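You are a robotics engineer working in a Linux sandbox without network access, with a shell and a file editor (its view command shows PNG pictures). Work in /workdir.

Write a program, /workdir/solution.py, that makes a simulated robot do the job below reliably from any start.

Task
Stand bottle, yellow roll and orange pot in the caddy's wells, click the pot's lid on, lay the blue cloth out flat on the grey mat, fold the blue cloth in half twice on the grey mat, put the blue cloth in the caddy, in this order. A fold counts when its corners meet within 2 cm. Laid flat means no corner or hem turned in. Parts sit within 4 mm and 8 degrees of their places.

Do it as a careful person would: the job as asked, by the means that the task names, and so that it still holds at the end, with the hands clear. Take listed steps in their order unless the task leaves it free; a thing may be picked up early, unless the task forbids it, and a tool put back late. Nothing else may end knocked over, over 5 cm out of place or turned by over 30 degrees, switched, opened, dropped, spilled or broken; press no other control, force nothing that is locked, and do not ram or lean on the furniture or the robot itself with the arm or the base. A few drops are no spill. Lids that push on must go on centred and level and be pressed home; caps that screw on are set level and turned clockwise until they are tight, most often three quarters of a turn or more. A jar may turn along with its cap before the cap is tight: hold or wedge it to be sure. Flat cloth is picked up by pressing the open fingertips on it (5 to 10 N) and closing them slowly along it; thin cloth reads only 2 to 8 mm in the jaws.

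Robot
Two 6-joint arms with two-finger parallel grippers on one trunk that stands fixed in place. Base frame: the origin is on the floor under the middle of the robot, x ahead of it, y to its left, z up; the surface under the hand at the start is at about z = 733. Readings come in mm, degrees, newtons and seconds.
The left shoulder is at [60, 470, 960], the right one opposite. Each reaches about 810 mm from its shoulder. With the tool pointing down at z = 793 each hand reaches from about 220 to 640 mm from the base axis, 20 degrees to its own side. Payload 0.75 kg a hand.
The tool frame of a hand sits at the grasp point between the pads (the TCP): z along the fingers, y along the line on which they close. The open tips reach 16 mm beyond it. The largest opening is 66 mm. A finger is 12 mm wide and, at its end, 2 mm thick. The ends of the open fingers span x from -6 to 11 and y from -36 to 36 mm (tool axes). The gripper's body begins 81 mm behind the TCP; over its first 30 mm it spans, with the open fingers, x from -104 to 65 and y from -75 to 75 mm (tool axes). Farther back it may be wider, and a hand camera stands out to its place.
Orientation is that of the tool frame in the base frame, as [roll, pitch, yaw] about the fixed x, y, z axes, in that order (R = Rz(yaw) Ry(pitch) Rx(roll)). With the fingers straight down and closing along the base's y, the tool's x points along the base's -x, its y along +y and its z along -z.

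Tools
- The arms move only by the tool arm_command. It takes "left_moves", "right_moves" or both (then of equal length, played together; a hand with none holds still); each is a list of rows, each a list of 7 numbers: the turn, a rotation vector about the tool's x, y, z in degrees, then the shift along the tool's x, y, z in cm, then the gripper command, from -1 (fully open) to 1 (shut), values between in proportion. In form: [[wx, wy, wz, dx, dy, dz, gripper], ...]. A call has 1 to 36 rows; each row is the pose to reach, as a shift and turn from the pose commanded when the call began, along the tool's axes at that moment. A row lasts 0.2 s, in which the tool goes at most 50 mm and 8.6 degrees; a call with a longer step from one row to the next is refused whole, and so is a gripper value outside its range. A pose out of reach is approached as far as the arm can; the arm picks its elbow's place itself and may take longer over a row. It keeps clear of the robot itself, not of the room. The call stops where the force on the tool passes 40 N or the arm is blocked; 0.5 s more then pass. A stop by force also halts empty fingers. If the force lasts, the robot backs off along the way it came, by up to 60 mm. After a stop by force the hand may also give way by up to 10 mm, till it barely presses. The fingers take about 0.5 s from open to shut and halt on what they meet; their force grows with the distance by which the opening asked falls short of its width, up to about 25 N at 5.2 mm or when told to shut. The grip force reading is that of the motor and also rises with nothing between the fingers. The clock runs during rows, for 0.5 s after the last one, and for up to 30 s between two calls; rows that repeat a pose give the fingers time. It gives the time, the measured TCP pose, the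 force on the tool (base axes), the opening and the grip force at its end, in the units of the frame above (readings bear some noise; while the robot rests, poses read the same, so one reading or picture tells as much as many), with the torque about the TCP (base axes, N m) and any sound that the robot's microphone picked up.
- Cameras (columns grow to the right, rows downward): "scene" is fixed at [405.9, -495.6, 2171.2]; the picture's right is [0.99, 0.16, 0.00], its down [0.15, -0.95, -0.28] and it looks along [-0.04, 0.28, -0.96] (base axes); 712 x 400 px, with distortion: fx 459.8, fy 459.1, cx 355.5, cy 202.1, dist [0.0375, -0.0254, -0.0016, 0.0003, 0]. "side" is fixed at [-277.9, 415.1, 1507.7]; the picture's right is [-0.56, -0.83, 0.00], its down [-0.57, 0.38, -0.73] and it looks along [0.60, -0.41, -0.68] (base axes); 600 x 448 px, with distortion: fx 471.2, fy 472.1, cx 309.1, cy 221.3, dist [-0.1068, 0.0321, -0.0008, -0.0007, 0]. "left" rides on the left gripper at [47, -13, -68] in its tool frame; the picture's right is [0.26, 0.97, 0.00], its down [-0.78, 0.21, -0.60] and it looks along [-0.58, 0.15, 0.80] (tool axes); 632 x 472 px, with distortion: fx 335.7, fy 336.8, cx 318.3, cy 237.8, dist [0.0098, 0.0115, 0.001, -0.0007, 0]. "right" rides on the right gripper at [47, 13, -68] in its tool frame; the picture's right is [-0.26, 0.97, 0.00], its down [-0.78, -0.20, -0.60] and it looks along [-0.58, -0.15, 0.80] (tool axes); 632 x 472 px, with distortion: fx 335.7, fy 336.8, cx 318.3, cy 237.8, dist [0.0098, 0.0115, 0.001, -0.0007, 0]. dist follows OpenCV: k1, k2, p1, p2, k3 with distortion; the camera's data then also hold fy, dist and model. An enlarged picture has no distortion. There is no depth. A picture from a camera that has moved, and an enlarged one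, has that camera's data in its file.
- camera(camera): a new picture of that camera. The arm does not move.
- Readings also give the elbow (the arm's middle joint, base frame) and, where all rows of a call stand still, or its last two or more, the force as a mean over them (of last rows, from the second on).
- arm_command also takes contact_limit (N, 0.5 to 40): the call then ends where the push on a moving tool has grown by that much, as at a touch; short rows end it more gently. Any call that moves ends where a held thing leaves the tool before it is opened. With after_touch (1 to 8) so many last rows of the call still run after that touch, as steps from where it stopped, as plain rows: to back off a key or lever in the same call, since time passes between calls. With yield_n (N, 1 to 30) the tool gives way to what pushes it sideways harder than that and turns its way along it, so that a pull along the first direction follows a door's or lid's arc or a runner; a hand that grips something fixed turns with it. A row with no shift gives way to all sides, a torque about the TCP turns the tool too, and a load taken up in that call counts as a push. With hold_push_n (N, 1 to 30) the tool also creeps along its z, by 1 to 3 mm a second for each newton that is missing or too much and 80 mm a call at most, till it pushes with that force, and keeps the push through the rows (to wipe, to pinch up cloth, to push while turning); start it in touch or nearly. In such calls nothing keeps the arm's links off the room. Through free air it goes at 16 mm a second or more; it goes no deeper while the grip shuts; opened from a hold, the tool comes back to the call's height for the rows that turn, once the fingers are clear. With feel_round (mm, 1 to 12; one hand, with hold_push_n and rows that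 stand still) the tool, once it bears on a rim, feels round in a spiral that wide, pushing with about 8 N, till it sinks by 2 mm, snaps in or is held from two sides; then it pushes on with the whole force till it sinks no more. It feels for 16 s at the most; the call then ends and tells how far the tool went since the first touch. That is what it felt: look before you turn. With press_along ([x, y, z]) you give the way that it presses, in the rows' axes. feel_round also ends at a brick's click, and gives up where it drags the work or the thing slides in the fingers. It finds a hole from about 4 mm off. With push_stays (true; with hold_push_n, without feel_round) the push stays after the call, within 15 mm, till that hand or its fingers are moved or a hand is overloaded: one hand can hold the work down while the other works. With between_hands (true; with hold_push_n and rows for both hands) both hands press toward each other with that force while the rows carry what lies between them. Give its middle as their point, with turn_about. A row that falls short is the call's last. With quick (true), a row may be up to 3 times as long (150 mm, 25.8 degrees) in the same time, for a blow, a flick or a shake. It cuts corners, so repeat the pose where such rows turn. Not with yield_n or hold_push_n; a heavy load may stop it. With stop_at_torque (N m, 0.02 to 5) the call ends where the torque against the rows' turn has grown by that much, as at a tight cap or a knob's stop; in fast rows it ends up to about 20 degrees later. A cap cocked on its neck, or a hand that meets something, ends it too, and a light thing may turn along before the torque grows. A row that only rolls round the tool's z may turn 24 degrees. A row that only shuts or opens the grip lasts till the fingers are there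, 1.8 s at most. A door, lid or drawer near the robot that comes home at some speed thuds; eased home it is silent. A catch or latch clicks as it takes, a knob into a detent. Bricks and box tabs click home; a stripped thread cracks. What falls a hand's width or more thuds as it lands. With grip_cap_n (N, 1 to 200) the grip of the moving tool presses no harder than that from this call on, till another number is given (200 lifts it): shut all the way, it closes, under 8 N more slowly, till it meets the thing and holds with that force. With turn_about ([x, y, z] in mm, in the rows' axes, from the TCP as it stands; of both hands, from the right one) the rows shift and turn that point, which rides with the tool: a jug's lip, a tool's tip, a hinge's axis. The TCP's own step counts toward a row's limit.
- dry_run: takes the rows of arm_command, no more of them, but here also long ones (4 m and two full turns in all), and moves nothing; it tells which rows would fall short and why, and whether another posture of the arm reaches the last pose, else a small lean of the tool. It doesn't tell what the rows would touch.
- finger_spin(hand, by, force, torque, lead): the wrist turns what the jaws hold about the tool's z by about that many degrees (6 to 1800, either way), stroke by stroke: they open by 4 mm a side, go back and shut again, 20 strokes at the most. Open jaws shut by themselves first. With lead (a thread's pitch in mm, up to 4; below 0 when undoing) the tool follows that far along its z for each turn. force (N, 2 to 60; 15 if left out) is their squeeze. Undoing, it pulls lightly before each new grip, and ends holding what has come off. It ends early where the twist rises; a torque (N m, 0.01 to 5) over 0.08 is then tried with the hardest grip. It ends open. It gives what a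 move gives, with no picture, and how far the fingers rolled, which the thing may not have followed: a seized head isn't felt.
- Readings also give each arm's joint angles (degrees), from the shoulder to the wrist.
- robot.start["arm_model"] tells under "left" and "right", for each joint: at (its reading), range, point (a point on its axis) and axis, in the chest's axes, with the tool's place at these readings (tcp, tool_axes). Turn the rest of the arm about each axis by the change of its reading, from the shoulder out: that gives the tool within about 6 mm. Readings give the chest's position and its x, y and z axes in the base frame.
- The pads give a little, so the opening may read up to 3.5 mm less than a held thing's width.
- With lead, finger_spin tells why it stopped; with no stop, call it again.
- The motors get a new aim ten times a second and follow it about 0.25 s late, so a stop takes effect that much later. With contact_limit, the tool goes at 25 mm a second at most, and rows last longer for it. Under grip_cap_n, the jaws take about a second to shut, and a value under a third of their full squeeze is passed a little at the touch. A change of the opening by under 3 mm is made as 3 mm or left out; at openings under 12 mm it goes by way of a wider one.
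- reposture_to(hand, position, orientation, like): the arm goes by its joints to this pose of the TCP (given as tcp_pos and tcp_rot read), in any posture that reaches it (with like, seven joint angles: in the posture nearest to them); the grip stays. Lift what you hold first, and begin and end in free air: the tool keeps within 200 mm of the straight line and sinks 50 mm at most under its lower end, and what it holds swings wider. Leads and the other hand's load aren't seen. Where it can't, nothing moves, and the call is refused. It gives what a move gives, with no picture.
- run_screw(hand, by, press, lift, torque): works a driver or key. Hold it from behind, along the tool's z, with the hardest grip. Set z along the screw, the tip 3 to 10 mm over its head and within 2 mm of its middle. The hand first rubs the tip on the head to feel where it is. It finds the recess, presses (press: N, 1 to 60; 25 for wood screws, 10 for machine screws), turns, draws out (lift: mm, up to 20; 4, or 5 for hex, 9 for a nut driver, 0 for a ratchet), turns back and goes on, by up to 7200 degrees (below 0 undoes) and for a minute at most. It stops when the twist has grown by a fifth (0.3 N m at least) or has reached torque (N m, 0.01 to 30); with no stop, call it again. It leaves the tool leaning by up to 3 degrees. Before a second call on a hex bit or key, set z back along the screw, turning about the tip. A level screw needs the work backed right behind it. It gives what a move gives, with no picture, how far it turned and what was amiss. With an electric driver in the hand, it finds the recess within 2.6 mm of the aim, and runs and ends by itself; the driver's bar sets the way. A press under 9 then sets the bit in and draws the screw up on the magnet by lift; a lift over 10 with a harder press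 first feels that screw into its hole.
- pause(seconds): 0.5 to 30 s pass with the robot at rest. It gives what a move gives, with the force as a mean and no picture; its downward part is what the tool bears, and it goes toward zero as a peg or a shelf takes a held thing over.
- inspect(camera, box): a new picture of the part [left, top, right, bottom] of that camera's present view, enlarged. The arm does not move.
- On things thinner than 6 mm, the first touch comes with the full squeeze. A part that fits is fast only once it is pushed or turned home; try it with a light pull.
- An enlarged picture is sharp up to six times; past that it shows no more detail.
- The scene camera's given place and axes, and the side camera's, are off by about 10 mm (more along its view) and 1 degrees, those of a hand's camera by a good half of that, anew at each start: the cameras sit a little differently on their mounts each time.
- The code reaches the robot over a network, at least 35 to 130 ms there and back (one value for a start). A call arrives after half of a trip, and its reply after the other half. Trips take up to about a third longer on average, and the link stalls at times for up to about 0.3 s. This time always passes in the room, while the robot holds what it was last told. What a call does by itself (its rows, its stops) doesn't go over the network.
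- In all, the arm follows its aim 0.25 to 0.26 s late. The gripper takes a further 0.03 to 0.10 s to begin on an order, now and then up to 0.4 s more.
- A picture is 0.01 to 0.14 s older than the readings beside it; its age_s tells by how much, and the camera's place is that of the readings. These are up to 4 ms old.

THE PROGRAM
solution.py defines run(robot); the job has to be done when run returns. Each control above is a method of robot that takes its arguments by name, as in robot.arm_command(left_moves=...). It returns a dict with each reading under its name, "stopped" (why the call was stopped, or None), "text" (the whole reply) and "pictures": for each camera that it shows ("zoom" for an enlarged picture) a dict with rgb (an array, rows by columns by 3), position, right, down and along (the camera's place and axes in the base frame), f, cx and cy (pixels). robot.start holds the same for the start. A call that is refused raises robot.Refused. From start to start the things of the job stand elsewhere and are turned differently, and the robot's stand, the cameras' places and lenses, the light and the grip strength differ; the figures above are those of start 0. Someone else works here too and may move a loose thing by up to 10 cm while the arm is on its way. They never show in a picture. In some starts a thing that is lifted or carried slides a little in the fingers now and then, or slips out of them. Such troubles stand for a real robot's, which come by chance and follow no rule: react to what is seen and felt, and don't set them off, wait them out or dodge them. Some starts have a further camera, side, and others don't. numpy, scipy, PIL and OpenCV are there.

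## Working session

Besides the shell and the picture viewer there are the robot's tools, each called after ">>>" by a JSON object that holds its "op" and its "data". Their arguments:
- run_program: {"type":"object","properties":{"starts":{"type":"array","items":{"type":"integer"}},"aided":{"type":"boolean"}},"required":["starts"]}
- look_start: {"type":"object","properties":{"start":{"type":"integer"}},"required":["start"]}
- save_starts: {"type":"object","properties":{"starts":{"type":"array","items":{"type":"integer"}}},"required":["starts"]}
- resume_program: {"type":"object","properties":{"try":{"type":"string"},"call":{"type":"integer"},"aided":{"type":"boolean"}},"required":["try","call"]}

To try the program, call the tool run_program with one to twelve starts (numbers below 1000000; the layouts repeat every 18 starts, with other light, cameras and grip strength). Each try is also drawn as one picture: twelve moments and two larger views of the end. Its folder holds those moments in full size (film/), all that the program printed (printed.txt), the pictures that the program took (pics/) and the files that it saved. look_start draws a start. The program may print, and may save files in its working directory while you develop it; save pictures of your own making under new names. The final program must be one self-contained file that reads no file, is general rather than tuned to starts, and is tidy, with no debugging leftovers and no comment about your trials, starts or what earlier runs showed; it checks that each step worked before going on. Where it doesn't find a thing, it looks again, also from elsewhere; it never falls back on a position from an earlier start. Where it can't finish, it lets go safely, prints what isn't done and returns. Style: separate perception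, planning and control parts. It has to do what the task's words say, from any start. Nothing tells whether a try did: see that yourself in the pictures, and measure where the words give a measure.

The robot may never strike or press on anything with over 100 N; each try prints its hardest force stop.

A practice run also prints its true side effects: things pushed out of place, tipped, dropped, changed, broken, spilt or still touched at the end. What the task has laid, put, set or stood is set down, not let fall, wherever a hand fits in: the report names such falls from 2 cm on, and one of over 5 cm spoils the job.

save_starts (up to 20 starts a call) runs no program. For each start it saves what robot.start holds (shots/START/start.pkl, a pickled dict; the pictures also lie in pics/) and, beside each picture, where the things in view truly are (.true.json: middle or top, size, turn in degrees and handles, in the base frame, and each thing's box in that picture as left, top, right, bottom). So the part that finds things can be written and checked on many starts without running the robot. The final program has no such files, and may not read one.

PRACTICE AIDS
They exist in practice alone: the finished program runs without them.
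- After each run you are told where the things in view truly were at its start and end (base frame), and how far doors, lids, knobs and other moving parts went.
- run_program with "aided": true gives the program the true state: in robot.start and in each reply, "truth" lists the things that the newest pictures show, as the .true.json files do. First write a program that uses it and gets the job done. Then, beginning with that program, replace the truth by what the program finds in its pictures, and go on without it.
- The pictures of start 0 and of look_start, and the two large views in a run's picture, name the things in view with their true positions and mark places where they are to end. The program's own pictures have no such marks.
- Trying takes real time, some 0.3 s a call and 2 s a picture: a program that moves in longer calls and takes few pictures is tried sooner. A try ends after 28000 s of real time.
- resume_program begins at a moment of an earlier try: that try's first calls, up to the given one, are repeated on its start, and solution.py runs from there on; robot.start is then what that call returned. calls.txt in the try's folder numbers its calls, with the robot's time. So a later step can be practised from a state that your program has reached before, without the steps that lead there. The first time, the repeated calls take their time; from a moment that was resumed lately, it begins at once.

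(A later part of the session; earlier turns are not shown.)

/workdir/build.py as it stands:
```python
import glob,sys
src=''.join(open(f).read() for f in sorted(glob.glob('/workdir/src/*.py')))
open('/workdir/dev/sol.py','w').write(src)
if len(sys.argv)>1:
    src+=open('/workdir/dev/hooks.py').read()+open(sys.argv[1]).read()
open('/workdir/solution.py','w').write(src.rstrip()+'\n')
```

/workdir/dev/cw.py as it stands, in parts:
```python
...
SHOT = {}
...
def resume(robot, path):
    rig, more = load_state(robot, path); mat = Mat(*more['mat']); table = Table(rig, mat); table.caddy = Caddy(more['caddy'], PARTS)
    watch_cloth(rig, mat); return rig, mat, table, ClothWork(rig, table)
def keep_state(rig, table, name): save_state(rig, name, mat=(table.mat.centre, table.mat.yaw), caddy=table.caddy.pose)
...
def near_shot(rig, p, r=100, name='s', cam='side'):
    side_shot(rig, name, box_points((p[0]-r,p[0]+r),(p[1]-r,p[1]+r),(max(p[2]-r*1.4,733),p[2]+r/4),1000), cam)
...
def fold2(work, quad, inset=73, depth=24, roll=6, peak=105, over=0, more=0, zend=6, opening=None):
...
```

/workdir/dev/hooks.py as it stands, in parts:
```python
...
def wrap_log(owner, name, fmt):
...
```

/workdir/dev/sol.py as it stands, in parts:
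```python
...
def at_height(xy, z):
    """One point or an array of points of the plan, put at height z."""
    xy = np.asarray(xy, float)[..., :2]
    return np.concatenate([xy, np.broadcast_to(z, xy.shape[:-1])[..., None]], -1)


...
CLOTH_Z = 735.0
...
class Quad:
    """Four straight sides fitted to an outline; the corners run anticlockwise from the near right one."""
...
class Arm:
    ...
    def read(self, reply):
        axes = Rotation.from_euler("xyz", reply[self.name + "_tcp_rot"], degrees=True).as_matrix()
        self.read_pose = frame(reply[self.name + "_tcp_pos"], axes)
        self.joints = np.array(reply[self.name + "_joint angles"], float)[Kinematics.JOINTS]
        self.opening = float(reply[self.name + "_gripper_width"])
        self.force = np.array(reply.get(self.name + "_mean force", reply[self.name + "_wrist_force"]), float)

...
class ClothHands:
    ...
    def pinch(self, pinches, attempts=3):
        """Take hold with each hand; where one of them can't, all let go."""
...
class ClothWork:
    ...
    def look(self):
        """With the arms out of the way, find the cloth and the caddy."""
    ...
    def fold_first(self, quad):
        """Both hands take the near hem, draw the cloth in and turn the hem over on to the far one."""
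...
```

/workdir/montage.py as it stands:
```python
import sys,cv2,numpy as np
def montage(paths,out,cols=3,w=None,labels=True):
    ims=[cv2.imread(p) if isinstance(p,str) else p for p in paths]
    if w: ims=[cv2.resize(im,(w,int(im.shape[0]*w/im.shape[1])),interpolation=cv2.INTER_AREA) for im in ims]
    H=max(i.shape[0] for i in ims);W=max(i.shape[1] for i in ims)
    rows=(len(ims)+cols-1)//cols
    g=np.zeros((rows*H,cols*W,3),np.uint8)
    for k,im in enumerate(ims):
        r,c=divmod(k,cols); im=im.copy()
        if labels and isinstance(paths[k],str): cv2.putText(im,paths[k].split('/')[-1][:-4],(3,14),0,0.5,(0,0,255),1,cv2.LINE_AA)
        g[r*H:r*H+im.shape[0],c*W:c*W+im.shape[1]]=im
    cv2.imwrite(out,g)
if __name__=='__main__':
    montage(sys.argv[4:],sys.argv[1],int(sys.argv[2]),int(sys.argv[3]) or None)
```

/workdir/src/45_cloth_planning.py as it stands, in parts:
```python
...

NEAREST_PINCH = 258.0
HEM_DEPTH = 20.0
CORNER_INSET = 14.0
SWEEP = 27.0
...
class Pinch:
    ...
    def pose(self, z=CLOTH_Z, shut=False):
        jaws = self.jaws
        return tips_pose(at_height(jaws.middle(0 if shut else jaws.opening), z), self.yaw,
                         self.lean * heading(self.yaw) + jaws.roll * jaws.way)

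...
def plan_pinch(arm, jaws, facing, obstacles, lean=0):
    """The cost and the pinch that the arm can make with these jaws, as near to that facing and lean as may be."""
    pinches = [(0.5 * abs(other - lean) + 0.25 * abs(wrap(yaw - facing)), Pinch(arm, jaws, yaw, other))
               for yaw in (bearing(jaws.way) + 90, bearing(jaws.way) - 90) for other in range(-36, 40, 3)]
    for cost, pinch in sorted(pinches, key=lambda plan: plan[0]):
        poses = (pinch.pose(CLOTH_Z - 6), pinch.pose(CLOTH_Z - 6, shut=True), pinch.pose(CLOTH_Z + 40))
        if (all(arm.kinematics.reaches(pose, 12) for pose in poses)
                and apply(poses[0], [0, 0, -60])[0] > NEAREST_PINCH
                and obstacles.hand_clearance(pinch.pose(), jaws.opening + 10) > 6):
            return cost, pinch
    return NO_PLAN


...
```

```bash
cd /workdir; cat src/50_control.py src/60_setup.py src/30_cloth_sight.py
```

```text
# =============================================================================
# Control: arms and cameras
# =============================================================================

class Arm:
    """What is known of one arm: its model, its last readings and what it was last told."""

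    def __init__(self, name, start):
        self.name, self.side = name, 1 if name == "left" else -1
        chest = frame(start["chest position"], np.array(start["chest axes"], float).T)
        self.kinematics = Kinematics(start["arm_model"][name], chest)
        self.read(start)
        self.start_afresh(self.read_pose)
        self.aim_opening = min(self.opening, FULL_OPENING)
        self.mount = inverse(self.read_pose) @ given_pose(start["pictures"][name])

    def read(self, reply):
        axes = Rotation.from_euler("xyz", reply[self.name + "_tcp_rot"], degrees=True).as_matrix()
        self.read_pose = frame(reply[self.name + "_tcp_pos"], axes)
        self.joints = np.array(reply[self.name + "_joint angles"], float)[Kinematics.JOINTS]
        self.opening = float(reply[self.name + "_gripper_width"])
        self.force = np.array(reply.get(self.name + "_mean force", reply[self.name + "_wrist_force"]), float)

    @property
    def pose(self):
        return self.kinematics.true_pose(self.read_pose, self.joints)

    @property
    def position(self):
        return self.pose[:3, 3]

    @property
    def tips(self):
        return apply(self.pose, TIPS)

    def start_afresh(self, command):
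        """The motors have been given a new aim by something else than rows."""
        self.command, self.aim = command, self.pose
        self.drive, self.bias = np.zeros(6), np.zeros(6)

    def next_command(self, pose):
        """The command that takes the tool on to the pose, each joint led by what friction holds it back."""
        solve = self.kinematics.solve
        self.drive = np.clip(self.drive + wrap(solve(pose) - solve(self.aim)) / 0.12, -1, 1)
        self.aim = pose
        lever = norm(self.kinematics.shoulder_to_wrist(pose)[:2])
        friction = np.array([0.24, 0.08 + 0.001 * lever, 0.3, 0.12, 0.04, 0.26])
        return self.kinematics.motor_pose(pose, self.drive * friction + self.bias)

    def learn_sag(self):
        """In free air, what the tool lacks of its aim is added to the commands to come."""
        error = wrap(self.kinematics.solve(self.aim) - self.kinematics.solve(self.pose))
        self.bias, self.aim = np.clip(self.bias + error, -2.5, 2.5), self.pose

    def between(self, start, end, share):
        """A pose on the straight way, turning the way that keeps the wrist within its range."""
        (yaw0, lean0), (yaw1, lean1) = yaw_and_lean(start), yaw_and_lean(end)
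        yaw0, yaw1 = (self.unwound(yaw, pose) for yaw, pose in ((yaw0, start), (yaw1, end)))
        return hand_pose(start[:3, 3] + share * (end[:3, 3] - start[:3, 3]),
                         yaw0 + share * (yaw1 - yaw0), lean0 + share * (lean1 - lean0))

    def unwound(self, yaw, pose):
        azimuth = self.kinematics.azimuth(pose[:3, 3] - self.kinematics.hand * pose[:3, 2])
        return azimuth + wrap(yaw - azimuth)


class Rig:
    """The robot's controls, in true poses of the base frame."""

    ROWS = 36

    def __init__(self, robot):
        self.robot = robot
        self.left, self.right = Arm("left", robot.start), Arm("right", robot.start)
        self.arms = (self.left, self.right)
        self.fixed_views = {name: View(picture) for name, picture in robot.start["pictures"].items()
                            if name in ("scene", "side")}
        self.heard = ""

    def other(self, arm):
        return self.right if arm is self.left else self.left

    def _take(self, reply):
        self.reply = reply
        self.heard += " ".join(line for line in reply["text"].lower().splitlines() if line.startswith("heard"))
        for arm in self.arms:
            arm.read(reply)
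        return reply

    def play(self, tracks, pressing=False, **options):
        """Play rows of (pose, opening) for each arm; False if the robot cut them short."""
        rows = self._within_row_limits({arm: [(arm.next_command(pose), opening) for pose, opening in track]
                                        for arm, track in tracks.items()})
        for first in range(0, len(next(iter(rows.values()))), self.ROWS):
            moves = {}
            for arm, commands in rows.items():
                part = commands[first:first + self.ROWS]
                moves[arm.name + "_moves"] = [self._row(arm.command, *row) for row in part]
                arm.command, arm.aim_opening = part[-1]
            reply = self._take(self.robot.arm_command(**moves, **options))
            if reply["stopped"] or "out of reach" in reply["text"]:
                for arm in tracks:
                    arm.start_afresh(arm.read_pose)
                return False
        for arm in tracks:
            if "hold_push_n" in options:
                arm.start_afresh(arm.read_pose)
            elif not pressing:
                arm.learn_sag()
        return True

    @staticmethod
    def _within_row_limits(rows):
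        short = {arm: [] for arm in rows}
        for k in range(len(next(iter(rows.values())))):
            steps = {arm: (rows[arm][k - 1][0] if k else arm.command, *rows[arm][k]) for arm in rows}
            count = max(1, math.ceil(max(max(np.divide(pose_gap(a, b), (48.0, 8.3))) for a, b, _ in steps.values())))
            for arm, (a, b, opening) in steps.items():
                short[arm] += [(blend(a, b, (n + 1) / count), opening) for n in range(count)]
        return short

    def reposture(self, arm, pose):
        """Go to the pose by the joints, ending elbow up with the wrist unflipped."""
        command = arm.kinematics.motor_pose(pose)
        like = np.insert(arm.kinematics.solve(pose), 2, 0.0)
        angles = Rotation.from_matrix(command[:3, :3]).as_euler("xyz", degrees=True)
        self._take(self.robot.reposture_to(hand=arm.name, position=command[:3, 3].tolist(),
                                           orientation=angles.tolist(), like=like.tolist()))
        arm.start_afresh(command)

    @staticmethod
    def _row(origin, command, opening):
        step = inverse(origin) @ command
        grip = float(np.clip(1 - 2 * opening / FULL_OPENING, -1, 1))
        return [*map(float, rotation_vector(step[:3, :3])), *map(float, step[:3, 3] / 10), grip]

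    def move(self, ways, speed=200.0, opening=None, rest=0, **options):
        """Move arms together along straight lines through equally many poses each."""
        ways = {arm: [arm.aim] + (way if isinstance(way, list) else [way]) for arm, way in ways.items()}
        tracks = {arm: [] for arm in ways}
        for leg in range(len(next(iter(ways.values()))) - 1):
            rows = 0
            for arm, way in ways.items():
                start, end = way[leg], way[leg + 1]
                quarters = [arm.between(start, end, share) for share in np.linspace(0, 1, 5)]
                distance, angle = 4 * np.max([pose_gap(a, b) for a, b in zip(quarters, quarters[1:])], 0)
                rows = max(rows, math.ceil(distance / (0.2 * speed) - 1e-6), math.ceil(angle / 7.0 - 1e-3))
            for arm, way in ways.items():
                width = arm.aim_opening if opening is None else opening
                tracks[arm] += [(arm.between(way[leg], way[leg + 1], (k + 1) / rows), width) for k in range(rows)]
        for arm, way in ways.items():
            tracks[arm] += [(way[-1], arm.aim_opening if opening is None else opening)] * (rest + (not tracks[arm]))
        return self.play(tracks, **options)

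    def settle(self, goals, tolerance=1.0, tries=4):
        """Work off what friction and sag leave between the tools and their goals."""
        for _ in range(tries):
            ways = {arm: goal for arm, goal in goals.items()
                    if max(np.divide(pose_gap(arm.pose, goal), (1.0, 0.6))) > tolerance}
            if not ways or not self.move(ways, speed=60, rest=2):
                break

    def go(self, arm, way, tolerance=None, **options):
        done = self.move({arm: way}, **options)
        if done and tolerance:
            self.settle({arm: way[-1] if isinstance(way, list) else way}, tolerance)
        return done

    def travel(self, goals, height=905.0, **options):
        """Take the tools to their goals over the top of all that stands on the table."""
        ways = {}
        for arm, goal in goals.items():
            ends = [within_reach(arm, shifted(pose, UP * max(0.0, height - pose[2, 3]))) for pose in (arm.aim, goal)]
            ways[arm] = ends + [goal]
        return self.move(ways, **options)

    def set_opening(self, arms, opening, rows=1, **options):
        """Bring the jaws to the opening, over so many rows."""
        return self.play({arm: [(arm.aim, width) for width in np.linspace(arm.aim_opening, opening, rows + 1)[1:]]
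                          for arm in arms}, **options)

    def pause(self, seconds):
        self._take(self.robot.pause(seconds=seconds))

    def hand_view(self, arm):
        view = View(self.robot.camera(camera=arm.name)["pictures"][arm.name], arm.pose @ arm.mount)
        hide_fingers(view, arm.pose, arm.opening)
        return view

    def glimpse(self, arm):
        picture = self.robot.camera(camera=arm.name)["pictures"][arm.name]
        return Glimpse(View(picture), arm.read_pose, arm.joints, arm.opening)

    def overview(self, camera="scene"):
        return View(self.robot.camera(camera=camera)["pictures"][camera], self.fixed_views[camera].pose)

    def close_up(self, points, camera="scene"):
        """An enlarged picture from a fixed camera of the part that holds the points."""
        whole = self.fixed_views[camera]
        pixels = whole.project(points)
        low = np.clip(pixels.min(0) - 3, 0, whole.size - 20)
        high = np.clip(pixels.max(0) + 3, low + 20, whole.size)
        reply = self.robot.inspect(camera=camera, box=[int(v) for v in (*low, *high)])
        return View(reply["pictures"]["zoom"], whole.pose)


# =============================================================================
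# Control: getting ready
# =============================================================================

def park_pose(arm):
    """Folded back over the robot's own stand, out of the fixed cameras' way."""
    return hand_pose([150.0, arm.side * 215.0, 1010.0], -arm.side * 75.0)


def park(rig, arms=None):
    goals = {arm: park_pose(arm) for arm in arms or rig.arms if pose_gap(arm.aim, park_pose(arm))[0] > 30}
    if goals:
        rig.travel(goals)


def gauge_poses(arm, mat):
    """Poses, as varied as the work's, from which the hand's camera sees the mat's edges."""
    poses = []
    for x, y, z, yaw, lean, towards in ((-150, 150, 985, 0, 0, 0), (-70, 200, 930, -75, 5, 0),
                                        (-30, 120, 880, -115, 25, -20), (-10, 40, 950, 0, 30, 10),
                                        (-90, 10, 900, 75, 15, -20), (-140, 60, 850, 35, 0, 0)):
        position = at_height(mat.point(x, arm.side * y), z)
        azimuth = arm.kinematics.azimuth(position)
        pose = hand_pose(position, azimuth + arm.side * yaw, lean * heading(azimuth + arm.side * towards))
        while arm.kinematics.slack(pose) < 25:
            pose = shifted(pose, at_height(-10 * heading(azimuth), 0))
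        poses.append(pose)
    return poses


def calibrate(rig):
    """Find the mat, and gauge both arms and the fixed cameras on it."""
    park(rig)
    mat = find_mat(rig.overview())
    if mat is None:
        raise Failure("the grey mat was not found")
    gauges = []
    for arm in rig.arms:
        glimpses = []
        for pose in gauge_poses(arm, mat):
            rig.go(arm, pose, speed=200, opening=FULL_OPENING, rest=2)
            glimpses.append(rig.glimpse(arm))
        park(rig, [arm])
        gauges.append(ArmGauge(arm.kinematics, arm.mount, glimpses))
    mounts, mat, shares = fit_arms(gauges, mat)
    if min(shares) < 0.5:
        raise Failure("the arms could not be gauged on the mat")
    for arm, mount in zip(rig.arms, mounts):
        arm.mount, arm.aim = mount, arm.pose
    for camera, whole in list(rig.fixed_views.items()):
        view = rig.close_up(np.concatenate([mat.corners + d for d in at_height(rectangle(35, 35), 0)]), camera)
        rough = find_mat(view)
        fit = rough and fit_fixed_camera(view, rough, 40.0)
        if fit:
            whole.pose = mat.pose @ inverse(fit[1].pose) @ fit[0]
        elif camera == "scene":
            raise Failure("the scene camera could not be gauged on the mat")
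        else:
            del rig.fixed_views[camera]
    return mat


# =============================================================================
# Perception: the cloth's outline
# =============================================================================

CLOTH_SIDE = 293.0
CLOTH_Z = 735.0


class Corner:
    """A point of an outline, with the ways that the outline goes on from it."""

    def __init__(self, index, point, ahead, behind):
        self.index, self.point = index, point
        self.angle = (bearing(behind) - bearing(ahead)) % 360
        self.inward = heading(bearing(ahead) + self.angle / 2)


class Cloth:
    """The cloth as it shows from above: its outline runs anticlockwise, a point every mm."""

    def __init__(self, outline):
        closed = np.concatenate([outline, outline[:1]])
        gone = np.concatenate([[0], np.cumsum(np.linalg.norm(np.diff(closed, axis=0), axis=1))])
        self.outline = np.stack([np.interp(np.arange(0, gone[-1]), gone, closed[:, k]) for k in (0, 1)], 1)
        moments = cv2.moments(self.outline.astype(np.float32))
        self.centre = np.array([moments["m10"], moments["m01"]]) / moments["m00"]
        self.spread = moments["m00"] / CLOTH_SIDE ** 2

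    def depth(self, xy):
        """How far the point lies inside the outline."""
        return cv2.pointPolygonTest(self.outline.astype(np.float32), (float(xy[0]), float(xy[1])), True)

    def entry(self, xy, way, margin):
        """The point on the line through xy that lies by the margin behind where the line enters the cloth."""
        steps = np.arange(-25.0, 40.0)
        inside = [self.depth(xy + step * way) > 0 for step in steps]
        return xy + (steps[np.argmax(inside)] + margin) * way if any(inside) else xy

    def corner_at(self, index, span=30):
        near = self.outline[(index + np.arange(-span, span + 1)) % len(self.outline)]
        ahead, behind = (unit(part.mean(0) - near[span]) for part in (near[-span // 2:], near[:span // 2]))
        return Corner(index, near[span], ahead, behind)

    def corners(self, widest=135.0, span=22):
        """The outline's points, sharpest first."""
        ahead, behind = (np.roll(self.outline, shift, 0) - self.outline for shift in (-span, span))
        angles = np.degrees(np.arctan2(*behind.T[::-1]) - np.arctan2(*ahead.T[::-1])) % 360
        angles = ndimage.gaussian_filter1d(angles, 1.5, mode="wrap")
        sharpest = (angles == ndimage.minimum_filter1d(angles, span + 1, mode="wrap")) & (angles < widest)
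        return sorted((self.corner_at(index) for index in np.flatnonzero(sharpest)), key=lambda corner: corner.angle)

    def between(self, first, last):
        """The outline from one corner on to another."""
        return np.roll(self.outline, -first.index, 0)[:(last.index - first.index) % len(self.outline) + 1]

    def ends(self):
        """The two points that lie farthest apart, the left one first."""
        some = self.outline[::2]
        gaps = np.linalg.norm(some[:, None] - some, axis=2)
        ends = [self.corner_at(2 * index) for index in np.unravel_index(gaps.argmax(), gaps.shape)]
        return sorted(ends, key=lambda end: -end.point[1])

    def line_near(self, start, end, within):
        """A point and the direction of the straight line that best fits the outline beside a stretch."""
        along, offsets = unit(end - start), self.outline - start
        beside = (np.abs(offsets @ along - norm(end - start) / 2) < norm(end - start) / 2)
        beside &= np.abs(offsets @ left_of(along)) < within
        if beside.sum() < 10:
            return start, along
        line = cv2.fitLine(self.outline[beside].astype(np.float32), cv2.DIST_HUBER, 1.5, 0.01, 0.01).ravel()
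        return line[2:].astype(float), line[:2] * np.sign(line[:2] @ along)


def crossing(first, second):
    (a, along_a), (b, along_b) = first, second
    slant = along_a @ left_of(along_b)
    return a + along_a * ((b - a) @ left_of(along_b)) / slant if abs(slant) > 0.1 else (a + b) / 2


class Quad:
    """Four straight sides fitted to an outline; the corners run anticlockwise from the near right one."""

    def __init__(self, cloth):
        self.cloth = cloth
        box = cv2.boxPoints(cv2.minAreaRect(cloth.outline.astype(np.float32))).astype(float)
        corners = np.array(sorted(box, key=lambda corner: (bearing(corner - box.mean(0)) + 180) % 360))
        self.corners = np.roll(corners, -corners.sum(1).argmin(), 0)
        for within in (45, 25, 15):
            lines = [cloth.line_near(a + 0.12 * (b - a), b + 0.12 * (a - b), within)
                     for a, b in map(self.side, range(4))]
            self.corners = np.array([crossing(lines[k - 1], lines[k]) for k in range(4)])
        self.corners = np.array([self._sharpened(k) for k in range(4)])
        self.lengths = np.array([norm(b - a) for a, b in map(self.side, range(4))])
        ways = [bearing(b - a) for a, b in map(self.side, range(4))]
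        self.skew = max(abs(wrap(ways[k] - ways[k - 1] - 90)) for k in range(4))
        self.blunt = np.array([-cloth.depth(corner) for corner in self.corners])
        self.waviness = max(abs(cloth.depth(point)) for k in range(4) for point in np.linspace(*self.side(k), 21)[2:-2])

    def side(self, k):
        """Side 0 is the right one, 1 the far one, 2 the left one and 3 the near one."""
        return self.corners[k % 4], self.corners[(k + 1) % 4]

    def _sharpened(self, k):
        """The corner where the ends of its two sides would meet, unless a part of it is missing."""
        corner = self.corners[k]
        ways = [unit(self.corners[(k + step) % 4] - corner) for step in (1, -1)]
        nearer = crossing(*[self.cloth.line_near(corner + 22 * way, corner + 75 * way, 15) for way in ways])
        return nearer if norm(nearer - corner) < 9 else corner


def find_cloth(view, low, high, z=CLOTH_Z):
    """The largest blue patch of the part of the plan, or None."""
    image = balanced(view)
    tint = (image[..., 2] - image[..., 0]) / (image[..., 2] + 0.04) * (colour_field(view, "blue") > 0.3)
    plan, grid = plan_image(view, tint, low, high, 1.0, z)
    patches, count = ndimage.label(ndimage.binary_opening(plan > 0.36, iterations=2))
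    sizes = np.bincount(patches.ravel(), minlength=2)[1:]
    if sizes.max() < 0.08 * CLOTH_SIDE ** 2:
        return None
    patch = ndimage.binary_dilation(patches == sizes.argmax() + 1, iterations=3, mask=plan > 0.36)
    fine = cv2.resize(cv2.GaussianBlur(patch.astype(np.float32), (0, 0), 1.0), None, fx=3, fy=3)
    contours = cv2.findContours((fine > 0.45).astype(np.uint8), cv2.RETR_EXTERNAL, cv2.CHAIN_APPROX_NONE)[0]
    outline = grid[0, 0] + (max(contours, key=len)[:, 0, ::-1] - 1) / 3
    outline = ndimage.gaussian_filter1d(outline, 2.0, axis=0, mode="wrap")
    return Cloth(outline if cv2.contourArea(outline.astype(np.float32), True) > 0 else outline[::-1])
```

```bash
cd /workdir; cat src/40_planning.py; sed -n 1,125p src/70_parts.py; cat dev/hooks.py; cat dev/e33.py; cat last.sh cl.sh
```

```text
# =============================================================================
# Planning: room for the hands
# =============================================================================

WALL_BEYOND_MAT = 35.0
# The gripper's rail, the box on its front, its camera and the wrist, in tool axes.
HAND_BOXES = np.array([((-32, 32), (-75, 75), (-115, -78)), ((-126, -32), (-32, 32), (-150, -90)),
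                       ((32, 73), (-30, 30), (-100, -56)), ((-45, 45), (-45, 45), (-230, -111))], float)
HAND_BODY = np.concatenate([box_points(*box, 30) for box in HAND_BOXES])


def finger_points(opening):
    return np.array([[x, side * (opening / 2 + y), z] for side in (1, -1)
                     for z, x0, x1, y0, y1 in FINGER_SECTIONS for x in (x0, x1) for y in (y0, y1)])


def room_between(poses):
    """The gap between the bodies of two hands."""
    points = np.concatenate([apply(inverse(a) @ b, HAND_BODY) for a, b in itertools.permutations(poses)])[:, None]
    return np.linalg.norm(points - np.clip(points, HAND_BOXES[..., 0], HAND_BOXES[..., 1]), axis=2).min()


class Obstacles:
    """What stands on the table, as upright posts (x, y, radius, top), and the wall behind it."""

    def __init__(self, mat, posts=()):
        self.mat, self.posts = mat, np.array([(0, 0, 0, 0), *posts], float)

    def clearance(self, points):
        beside = np.linalg.norm(points[:, None, :2] - self.posts[:, :2], axis=2) - self.posts[:, 2]
        return min(np.maximum(beside, points[:, 2:] - self.posts[:, 3]).min(), self.wall_clearance(points))

    def wall_clearance(self, points):
        return MAT_SIDE / 2 + WALL_BEYOND_MAT - self.mat.local(points)[:, 0].max()

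    def hand_clearance(self, pose, opening):
        body = apply(pose, HAND_BODY)
        return min(self.clearance(np.concatenate([body, apply(pose, finger_points(opening))])),
                   body[:, 2].min() - MAT_Z)

    def top(self, xy, radius):
        """The highest thing within the radius of each point of the plan."""
        near = np.linalg.norm(xy[..., None, :] - self.posts[:, :2], axis=-1) < self.posts[:, 2] + radius
        return np.where(near, self.posts[:, 3], MAT_Z).max(-1, initial=MAT_Z)

    def low_way(self, start, goal, radius, leg=45.0):
        """Stops on a way from start to goal that passes over as little as it can, at the heights to clear."""
        share = np.linspace(0, 1, 17)[:, None]
        vias = np.concatenate([[[(start + goal[:2]) / 2]], plan_grid((270, -460), (620, 470), 25).reshape(-1, 1, 2)])
        ways = np.concatenate([start + share[:-1] * (vias - start), vias + share * (goal[:2] - vias)], 1)
        steps = np.linalg.norm(np.diff(ways, axis=1, prepend=ways[:, :1]), axis=2)
        ends = np.minimum(np.linalg.norm(ways - start, axis=2), np.linalg.norm(ways - goal[:2], axis=2))
        tops = np.array([self.top(way, radius + np.minimum(3 + 0.5 * end, 22)[:, None]) for way, end in zip(ways, ends)])
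        best = (steps * (1 + (tops - MAT_Z) / 6)).sum(1).argmin()
        gone, tops = np.cumsum(steps[best]), tops[best]
        tops[-1] = max(tops[-1], goal[2])
        stops = np.linspace(0, gone[-1], 2 + int(gone[-1] / leg))
        return np.array([[*(np.interp(stop, gone, ways[best, :, k]) for k in (0, 1)),
                          tops[np.abs(gone - stop) < stops[1] + 5].max()] for stop in stops])

    def free_spot(self, near, radius):
        """The nearest place of the plan where a part stands clear of all else, wholly on the mat or wholly off it."""
        spots = (near + plan_grid((-200, -200), (201, 201), 8)).reshape(-1, 2)
        local = self.mat.local(spots)
        free = (self.top(spots, radius + 30) == MAT_Z) & (np.abs(np.abs(local).max(1) - MAT_SIDE / 2) > radius + 4)
        free &= (spots[:, 0] > 275) & (local[:, 0] < 120) & (np.abs(local[:, 1]) < 430)
        return spots[(np.linalg.norm(spots - near, axis=1) + 1000 * ~free).argmin()]

    def raised(self, pose, opening, room=8.0):
        """The hand's pose, lifted till the hand clears what stands on the table."""
        wanted = min(room, self.hand_clearance(shifted(pose, 150 * UP), opening) - 0.1)
        while self.hand_clearance(pose, opening) < wanted:
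            pose = shifted(pose, 5 * UP)
        return pose


def within_reach(arm, pose, slack=8.0):
    """The pose, drawn towards the shoulder if the arm is too short for it."""
    lack = slack - arm.kinematics.slack(pose)
    return shifted(pose, -max(lack, 0.0) * unit(arm.kinematics.shoulder_to_wrist(pose)))


# =============================================================================
# Planning: taking and placing the round parts
# =============================================================================

def part_opening(part):
    return min(part.grip_width + 24.0, FULL_OPENING)


def grasp_pose(part, pose, yaw, lean):
    """The hand's pose on the part, leaning by so many degrees along its yaw."""
    hand = hand_pose(apply(pose, part.grip_height * UP), yaw, lean * heading(yaw))
    return shifted(hand, -hand[:3, :3] @ PADS)


def best_yaw(arm, part, foot, lean, obstacles, opening, facing):
    """The cost and the yaw of the roomiest hold on the part standing at foot."""
    azimuth, best = arm.kinematics.azimuth(foot), (np.inf, None)
    for yaw in azimuth + np.arange(-150.0, 151.0, 10.0):
        pose = grasp_pose(part, frame(foot), yaw, lean)
        if arm.kinematics.reaches(pose) and arm.kinematics.reaches(shifted(pose, 40 * UP), 4):
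            room = obstacles.hand_clearance(pose, opening)
            cost = 0.4 * max(0.0, 17 - room) ** 2 + 0.03 * abs(yaw - azimuth) + 0.08 * abs(wrap(yaw - facing))
            if room > 2 and cost < best[0]:
                best = (cost, yaw)
    return best


def plan_transfer(arm, part, foot, goal, obstacles, facing=None):
    """The hand's yaw for taking the part, its lean, and its yaw at the goal; None if the arm can't do it."""
    best, broadside = (np.inf, None), bearing(goal - foot) + 90
    for lean in (0, 6, 12, 18, 25, 32):
        if lean < best[0]:
            taking = best_yaw(arm, part, foot, lean, obstacles, part_opening(part), broadside)
            placing = best_yaw(arm, part, goal, lean, obstacles, part.grip_width + 10,
                               broadside if facing is None else facing)
            if lean + taking[0] + placing[0] < best[0]:
                best = (lean + taking[0] + placing[0], (taking[1], lean, placing[1]))
    return best[1]


def plan_righting(arm, part, pose, obstacles):
    """Yaw and lean for taking a lying part, half way to the lean that will stand it up; None if the arm can't."""
    along = bearing(pose[:2, 2])
    for yaw, lean in ((along, -38), (along + 180, 38), (along, -28), (along + 180, 28)):
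        hand = grasp_pose(part, pose, yaw, lean)
        if arm.kinematics.reaches(hand) and obstacles.hand_clearance(hand, part_opening(part)) > 0:
            return yaw, lean, None
    return None


def relay_spot(mat, obstacles):
    """A free place on the mat that both arms reach."""
    spots = np.array([mat.point(x, y) for x, y in plan_grid((-140, -140), (0, 141), 10).reshape(-1, 2)])
    spots = spots[obstacles.top(spots, 75) == MAT_Z]
    if not len(spots):
        raise Failure("there is no room on the mat to pass a part from hand to hand")
    return at_height(spots[np.linalg.norm(spots - [335, 0], axis=1).argmin()], MAT_Z)


class Hold:
    """A part in a hand."""

    def __init__(self, arm, part, pose):
        self.arm, self.part, self.grip = arm, part, inverse(arm.pose) @ pose
        self.first_grip = self.grip

    @property
    def pose(self):
        return self.arm.pose @ self.grip

    @property
    def foot(self):
        return self.pose[:3, 3]

    @property
    def lost(self):
        return self.arm.opening < 0.4 * self.part.grip_width

    @property
    def loose(self):
        """Whether the part has slid or swung too far to be trusted."""
        swung = math.degrees(math.acos(min(1.0, self.grip[:3, 2] @ self.first_grip[:3, 2])))
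        at_pads = [apply(inverse(grip), PADS) for grip in (self.grip, self.first_grip)]
        return swung > 12 or norm(at_pads[0][:2]) > 6 or abs(at_pads[0][2] - at_pads[1][2]) > 8

    def hand_for(self, foot, yaw):
        """The hand's pose that has the part upright with its foot at the point."""
        axes = hand_pose(foot, yaw)[:3, :3]
        axes = swing(axes @ self.grip[:3, 2], UP) @ axes
        return frame(foot - axes @ self.grip[:3, 3], axes)


def righting_yaw(hold, spot, obstacles):
    """The yaw nearest to the present one at which the hand can stand its part on the spot."""
    arm = hold.arm
    now = yaw_and_lean(arm.aim)[0]
    for turn in sorted(range(-180, 180, 10), key=abs):
        pose = hold.hand_for(spot, now + turn)
        if arm.kinematics.reaches(pose) and obstacles.hand_clearance(pose, arm.opening + 20) > 4:
            return now + turn
    return now


# =============================================================================
# Control: keeping track of the table
# =============================================================================

class Table:
    """Where the things were last seen."""

    def __init__(self, rig, mat):
        self.rig, self.mat = rig, mat
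        self.caddy, self.parts, self.cloth_posts = None, {}, []
        far = mat.centre[0] + MAT_SIDE / 2 + WALL_BEYOND_MAT
        self.zones = [((220, mat.centre[1] + y0), (far, mat.centre[1] + y1))
                      for y0, y1 in ((120, 500), (-220, 200), (-620, -140))]

    @property
    def stowed(self):
        return self.caddy.stowed if self.caddy else []

    def floor(self, xy):
        return np.where(self.caddy.covers(xy), FLOOR_Z, self.mat.floor(xy))

    def zone_view(self, zone, camera):
        (x0, y0), (x1, y1) = zone
        return self.rig.close_up(box_points((x0, x1), (y0, y1), (TABLE_Z, 830), 1000), camera)

    def survey(self):
        """With the arms out of the way, find the caddy, the parts that are in it and the others."""
        park(self.rig)
        views, self.parts = [], {}
        for camera in self.rig.fixed_views:
            views += [(self.zone_view(zone, camera), zone) for zone in self.zones]
            if camera == "scene":
                self._note_caddy(views)
                self.note_cloth(*views[0])
            unsure = [part for part in self.stowed if find_seated(views[2][0], part, self.caddy.seat(part)) is None]
            for part in PARTS:
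                if part not in self.parts and (part not in self.stowed or part in unsure):
                    self._note_part(part, views[-3:])
            if all(part in self.parts or part in self.stowed for part in PARTS):
                break

    def _note_caddy(self, views):
        for view, zone in views[::-1]:
            caddy = find_caddy(view, *zone, self.stowed)
            if caddy:
                self.caddy = caddy
                return
        raise Failure("the caddy was not found")

    def _note_part(self, part, views):
        def best(lying):
            finds = [find_part(view, part, (low[0], max(low[1], self.mat.centre[1] - 490)), high, self.floor, lying)
                     for view, (low, high) in views]
            return max(finds, key=lambda find: find[0])

        share, pose = best(False)
        if share < 0.75 and part is not LID:
            share, pose = max((share, pose), best(True), key=lambda find: find[0])
        if share > SEEN:
            if norm((pose[:3, 3] - self.caddy.seat(part))[:2]) < 8 and part is not LID:
                self.stowed.extend({part} - set(self.stowed))
            elif part not in self.stowed or (share > 0.7 and norm((pose[:3, 3] - self.caddy.seat(part))[:2]) > 45):
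                self.parts[part] = pose
                self.caddy.stowed = [other for other in self.stowed if other is not part]

    def note_cloth(self, view, zone):
        blue, grid = plan_image(view, colour_field(view, "blue"), *zone, 5.0, 745.0)
        cloth = ndimage.binary_opening(blue > 0.5, iterations=4)
        self.cloth_posts = [(*xy, 20, 790) for xy in grid[::4, ::4][cloth[::4, ::4]]]

    def obstacles(self, without=None):
        walls = Outline.polygon(TRAY_CENTRE + rectangle(TRAY_HALF, TRAY_HALF), 0, 18).points
        posts = self.cloth_posts + [(*self.caddy.point(xy)[:2], 7, RIM_Z) for xy in walls]
        for part in PARTS:
            posts.append((*self.caddy.seat(part)[:2], part.radius + 4, RIM_Z))
            pose = frame(self.caddy.seat(part)) if part in self.stowed else self.parts.get(part)
            if part is not without and pose is not None:
                top = part.hull(pose)[:, 2].max()
                posts += [(*apply(pose, UP * z)[:2], part.radius, top) for z in np.linspace(0, part.height, 4)]
        return Obstacles(self.mat, posts)

    def refit_caddy(self, view, hold):
        """Take the caddy's place from a hand camera's picture; False if that doesn't show it there."""
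        for part in self.stowed:
            view.hide(part.hull(frame(self.caddy.seat(part))), margin=4)
        view.hide(hold.part.hull(hold.pose), margin=2)
        caddy, share = self.caddy.fitted(view, least_seen=0.12)
        if share > 0.45:
            self.caddy = caddy
        return share > 0.45

    def caddy_stayed(self):
        """Whether a fixed camera shows the caddy where it was, though an arm may hide some of it."""
        for camera in self.rig.fixed_views:
            caddy, share = self.caddy.fitted(self.zone_view(self.zones[2], camera))
            if share > 0.3 and norm(caddy.seat(POT) - self.caddy.seat(POT)) < 5:
                return True
        return False


# =============================================================================
# Control: putting the round parts in the caddy
# =============================================================================

class Mishap(Exception):
    """Something isn't where it was, or has left the hand: look again and go on from there."""


class Stower:
    """Brings the round parts to the caddy: the left hand passes them over the mat to the right one."""

    TRIES = 12
    CARRY_HEIGHT = 14.0

    def __init__(self, rig, table):
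        self.rig, self.table = rig, table

    def stow(self, part):
        table = self.table
        for _ in range(self.TRIES):
            if part in table.stowed:
                return
            try:
                if part in table.parts:
                    self._advance(part, table.parts[part])

import pickle, time, os, builtins
np.set_printoptions(precision=1, suppress=True, linewidth=170)
_log = None
def log(*a):
    global _log
    if _log is None: _log = open('log.txt', 'w')
    builtins.print(*a, file=_log, flush=True)
class Spy:
    def __init__(s, robot, start=None):
        s._r = robot; s.start = start or robot.start; s.Refused = robot.Refused; s.truth = robot.start.get('truth'); s.n = 0; s.t0 = time.time(); s.rec = []
    def __getattr__(s, name):
        f = getattr(s._r, name)
        def g(**k):
            r = f(**k); s.n += 1; s.last = r; s.rec.append((name, k, {a: b for a, b in r.items() if a not in ('pictures', 'truth')}))
            if r.get('truth'): s.truth = r['truth']
            pass
            extra = [l for l in r['text'].splitlines() if name not in ('camera', 'inspect', 'dry_run') and not l.startswith(('time', 'left_', 'right_', 'chest', 'left joints', 'right joints', 'stops so far'))]
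            if extra: log('   [text]', s.n, extra)
            return r
        return g
    def thing(s, name):
        t = [t for t in s.truth if t['name'] == name]
        return t[0] if t else None
def save_state(rig, name='state', **more):
    robot, rig.robot = rig.robot, None
    st = dict(arms=[(a.kinematics.joint_offsets, a.kinematics.base_offset, a.mount, a.command, a.aim_opening, a.aim, a.drive, a.bias) for a in rig.arms],
              fixed={k: v.pose for k, v in rig.fixed_views.items()}, start=robot.start, n=robot.n, more=more)
    rig.robot = robot
    pickle.dump(st, open(name + '.pkl', 'wb')); log('saved', name, 'at call', robot.n, 'real', round(time.time() - robot.t0))
def load_state(robot, path):
    st = pickle.load(open(path, 'rb')); now = robot.start
    spy = Spy(robot, st['start']); spy.n = st['n']; rig = Rig(spy)
    for a, v in zip(rig.arms, st['arms']):
        a.kinematics.joint_offsets, a.kinematics.base_offset, a.mount, a.command, a.aim_opening, a.aim, a.drive, a.bias = v
    for k in list(rig.fixed_views):
        if k in st['fixed']: rig.fixed_views[k].pose = st['fixed'][k]
        else: del rig.fixed_views[k]
    rig.pause(0.5)
    return rig, st['more']
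def save_view(view, name):
    cv2.imwrite(name + '.png', view.rgb[..., ::-1].astype(np.uint8))
    pickle.dump({k: v for k, v in view.__dict__.items() if k in ('focal', 'centre', 'distortion', 'pose', 'size', 'hidden')}, open(name + '.view', 'wb'))
def corners(rig, mat):
    """true cloth corners in the program's frame"""
    rig.close_up(at_height(np.array([[230,-300],[720,-300],[720,480],[230,480.]]),733))
    c = rig.robot.thing('blue cloth'); m = [t for t in rig.robot.start['truth'] if t['name'] == 'grey mat'][0]
    return apply(mat.pose @ inverse(plan_pose(m['top'], 0)), c['own_corners']), c['lies_open']
def reach_pose(arm, p, closing, slack=15, prefer=None):
    best = None
    for yaw in (closing - 90, closing + 90):
        for lean in range(0, 46, 3):
            for sg in (1,):
                T = hand_pose(p, yaw, sg * lean * heading(yaw))
                if arm.kinematics.reaches(T, slack):
                    cost = lean + 0.1 * abs(wrap(yaw - (arm.kinematics.azimuth(p) if prefer is None else prefer)))
                    if best is None or cost < best[0]: best = (cost, T)
def air_pose(arm, p, yaw=None, least=0, slack=15):
    az = arm.kinematics.azimuth(p)
    for lean in range(least, 100, 2):
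        T = hand_pose(p, az if yaw is None else yaw, lean * heading(az))
        if arm.kinematics.reaches(T, slack): return T
    raise Failure('no air pose %s' % p)
def tip_pose(T):
    return shifted(T, -TIP_REACH * T[:3, 2])
def st(arm): return (arm.name, 'tip', apply(arm.pose, [0, 0, 16]), 'F', arm.force, 'open', arm.opening)
def pinch(rig, spots, opening=40, depth=9, rows=6, tag=None):
    Ts = {}
    for a, (p, closing) in spots.items():
        T = reach_pose(a, at_height(p, 749), closing); Ts[a] = tip_pose(frame(at_height(p, 733), T[:3, :3]))
    rig.move({a: [shifted(a.aim, UP * max(0, 830 - a.aim[2, 3])), shifted(T, UP * 90), shifted(T, UP * 22)] for a, T in Ts.items()}, opening=opening)
    rig.settle({a: shifted(T, UP * 22) for a, T in Ts.items()}, 1.5)
    rig.move({a: shifted(a.aim, -UP * (22 + depth)) for a, T in Ts.items()}, speed=50)
    for a in Ts:
        log('  pressed', st(a), 'want', spots[a][0], 'lean', norm(yaw_and_lean(Ts[a])[1]))
        if tag: save_view(rig.hand_view(a), tag + '0' + a.name)
    rig.set_opening(list(Ts), 0, rows=rows)
    rig.move({a: shifted(T, UP * 40) for a, T in Ts.items()}, speed=80)
    for a in Ts:
        log('  lifted', st(a))
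        if tag: save_view(rig.hand_view(a), tag + '1' + a.name)
    return Ts
def down_pose(arm, p, yaw=None, slack=15):
    az = arm.kinematics.azimuth(p)
    for lean in range(0, 100, 2):
        T = tip_pose(hand_pose(p, az if yaw is None else yaw, lean * heading(az)))
        if arm.kinematics.reaches(T, slack): return T
    raise Failure('no pose %s' % p)
def shot(rig, mat, name, pad=30):
    save_view(rig.close_up(np.concatenate([mat.corners + d for d in at_height(rectangle(pad, pad), 0)])), name)
def trace(rig, save=True):
    """log prints and fits, and save every hand view"""
    g = globals(); g['print'] = lambda *a: log(rig.robot.n, *a)
    old = rig.hand_view
    def hv(arm):
        v = old(arm)
        if save: save_view(v, 'h%03d' % rig.robot.n)
        return v
    rig.hand_view = hv
def wrap_log(owner, name, fmt):
    g = globals(); old = g[name] if owner is None else getattr(owner, name)
    def f(*a, **k):
        r = old(*a, **k); t = fmt(r, *a)
        if t is not None: log('     .' + name, *t)
        return r
    if owner is None: g[name] = f
    else: setattr(owner, name, f)
exec(open('/workdir/dev/cw.py').read())
VARS=[dict(inset=30,depth=20,roll=5,zend=9),dict(inset=55,depth=20,roll=5,over=15,zend=9)]
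def run(robot):
    rig,mat,table,work=resume(robot,'/workdir/runs/035_start2/flat.pkl')
    wrap_log(None,'far_corners',lambda r,c,e:(r,e.round().tolist()))
    for V in VARS:
        SHOT['folding']=0;q=work.spread(14);SHOT['folding']=1;log('VAR',V)
        work.fold_first(q);q=Quad(work.look())
        fold2(work,q,**V)
        q=Quad(work.look());near_shot(rig,at_height(q.cloth.centre,735),100)
d=$(ls -d /workdir/runs/* | tail -1); echo $d; cut -c1-${W:-220} $d/log.txt | tail -${N:-70}; tail -5 $d/printed.txt | cut -c1-300
f=$(ls $d/${1:-a}*.png 2>/dev/null); [ -n "$f" ] && python3 /workdir/montage.py /workdir/pics/m.png ${2:-3} ${3:-500} $f
for d in $(ls -d /workdir/runs/* | tail -${1:-1}); do echo $d; sed -e "s/'hem', 'roll', //g; s/'spot', 'roll', 0.0, //g; s/'yaw', //g; s/'lean', //g; s/'->', //g; s/diam [0-9]* len/len/" $d/log.txt | grep -v "${X:-^$}" | cut -c1-${W:-170}; tail -3 $d/printed.txt | cut -c1-200; done
```

```bash
cd /workdir; python3 - <<'E'
import re
p='src/45_cloth_planning.py'; s=open(p).read()
s=s.replace("NEAREST_PINCH = 258.0","NEAREST_PINCH = 266.0").replace("CORNER_INSET = 14.0","CORNER_INSET = 33.0")
s=s.replace("poses = (pinch.pose(CLOTH_Z - 6), pinch.pose(CLOTH_Z - 6, shut=True), pinch.pose(CLOTH_Z + 40))","poses = (pinch.pose(CLOTH_Z - 12), pinch.pose(CLOTH_Z - 12, shut=True), pinch.pose(CLOTH_Z + 40))")
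open(p,'w').write(s)
E
cat > dev/e34.py <<'E'
exec(open('/workdir/dev/cw.py').read())
def run(robot):
    rig,mat,table,work=resume(robot,'/workdir/runs/035_start2/flat.pkl')
    wrap_log(None,'far_corners',lambda r,c,e:(r,e.round().tolist()))
    SHOT['folding']=1;q=Quad(work.look())
    work.fold_first(q);q=Quad(work.look());near_shot(rig,at_height(q.cloth.centre,735),160)
    keep_state(rig,table,'fold1')
    fold2(work,q,inset=30,depth=20,roll=5,zend=9)
    q=Quad(work.look());near_shot(rig,at_height(q.cloth.centre,735),100)
E
python3 build.py dev/e34.py
```

```text
(no output)
```

>>> {"op": "resume_program", "data": {"try": "035_start2", "call": 573, "aided": true}}

```text
start 2: the program ran to its end; ended at 744 s after 32 calls; force stops 0; side effects: none; picture: runs/042_start2/film.png
truly, at the start (base frame, mm): caddy middle [476.0, -285.0, 745.0], turned 93.0 degrees; small cleaner bottle middle [351.0, 305.0, 782.0], turned 11.0 degrees; bag roll middle [495.0, 275.0, 772.0], turned 150.0 degrees; shard pot middle [299.0, 460.0, 760.0], turned 9.0 degrees; shard pot lid middle [477.0, 379.0, 743.0], turned 96.0 degrees; blue cloth middle [643.0, 373.0, 747.0], its own corners [[682.0, 446.0, 731.0], [636.0, 381.0, 731.0], [554.0, 298.0, 731.0], [687.0, 349.0, 731.0]], 20% lying open; grey mat top [475.0, 29.0, 733.0], turned -90.0 degrees; caddy top [511.0, -283.0, 734.0], turned 93.0 degrees
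truly, at the end (base frame, mm): caddy middle [476.0, -283.0, 745.0], turned 92.0 degrees; small cleaner bottle middle [381.0, -357.0, 786.0], turned 50.0 degrees; bag roll middle [376.0, -209.0, 776.0], turned 84.0 degrees; shard pot middle [377.0, -281.0, 764.0], turned -44.0 degrees; shard pot lid middle [377.0, -281.0, 801.0], turned 94.0 degrees; blue cloth middle [410.0, -40.0, 739.0], its own corners [[484.0, -147.0, 736.0], [471.0, -142.0, 748.0], [470.0, -105.0, 754.0], [447.0, 130.0, 749.0]], 38% lying open; grey mat top [475.0, 29.0, 733.0], turned -90.0 degrees; caddy top [511.0, -282.0, 734.0], turned 92.0 degrees; blue tablet carton middle [268.0, -555.0, 738.0], turned 3.0 degrees
```

```bash
cd /workdir; W=260 bash last.sh a 4 400
```

```text
/workdir/runs/042_start2
LOOK 576 0.97 spread 0.98 diam 415 len [287. 282. 296. 296.] skew 4 blunt [5.2 1.3 2.7 0.6] wav 3.5 c [-17.  13.] gaps [280. 416. 284. 291. 398. 297.] [[605, -102, 745], [325, -106, 738], [302, 183, 740], [599, 181, 736]]
     ._pinch ('l', 'hem', 'roll', 2.5, 'yaw', -86, 'lean', 9, '->', 1.9) ('r', 'hem', 'roll', 2.5, 'yaw', 94, 'lean', 9, '->', 2.4)
LOOK 584 0.64 spread 0.29 diam 300 len [ 88. 285.  88. 294.] skew 4 blunt [2.3 1.5 2.9 1. ] wav 3.1 c [-62.  -5.] gaps [234. 388. 284. 286. 356. 244.] [[456, -121, 740], [271, -102, 882], [262, 183, 882], [457, 162, 736]]
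     .far_corners [array([455.8, 164.9]), array([ 458.3, -117.4])] [[456.0, 181.0], [466.0, -100.0]]
LOOK 589 0.51 spread 0.50 diam 330 len [147. 295. 148. 303.] skew 2 blunt [2.  2.9 8.5 3.6] wav 5.4 c [-82.  -8.] gaps [ 22. 293. 285. 286. 279.  10.] [[478, -123, 735], [463, -117, 750], [448, 167, 736], [455, 160, 735]]
saved fold1 at call 590 real 32
     ._pinch ('l', 'hem', 'roll', 5.0, 'yaw', 3, 'lean', 0, '->', 1.9)
  tips [450.5 -97.5 743.4] want [ 448.9 -100.1] [-2.1  3.8  2. ]
LOOK 604 0.38 spread 0.37 diam 300 len [147. 283. 178. 162.] skew 42 blunt [2.5 1.8 8.  2.6] wav 6.8 c [-76. -70.] gaps [ 18.  48. 280.  37. 273. 236.] [[485, -148, 736], [472, -143, 748], [471, -106, 754], [448, 128, 749]]
```

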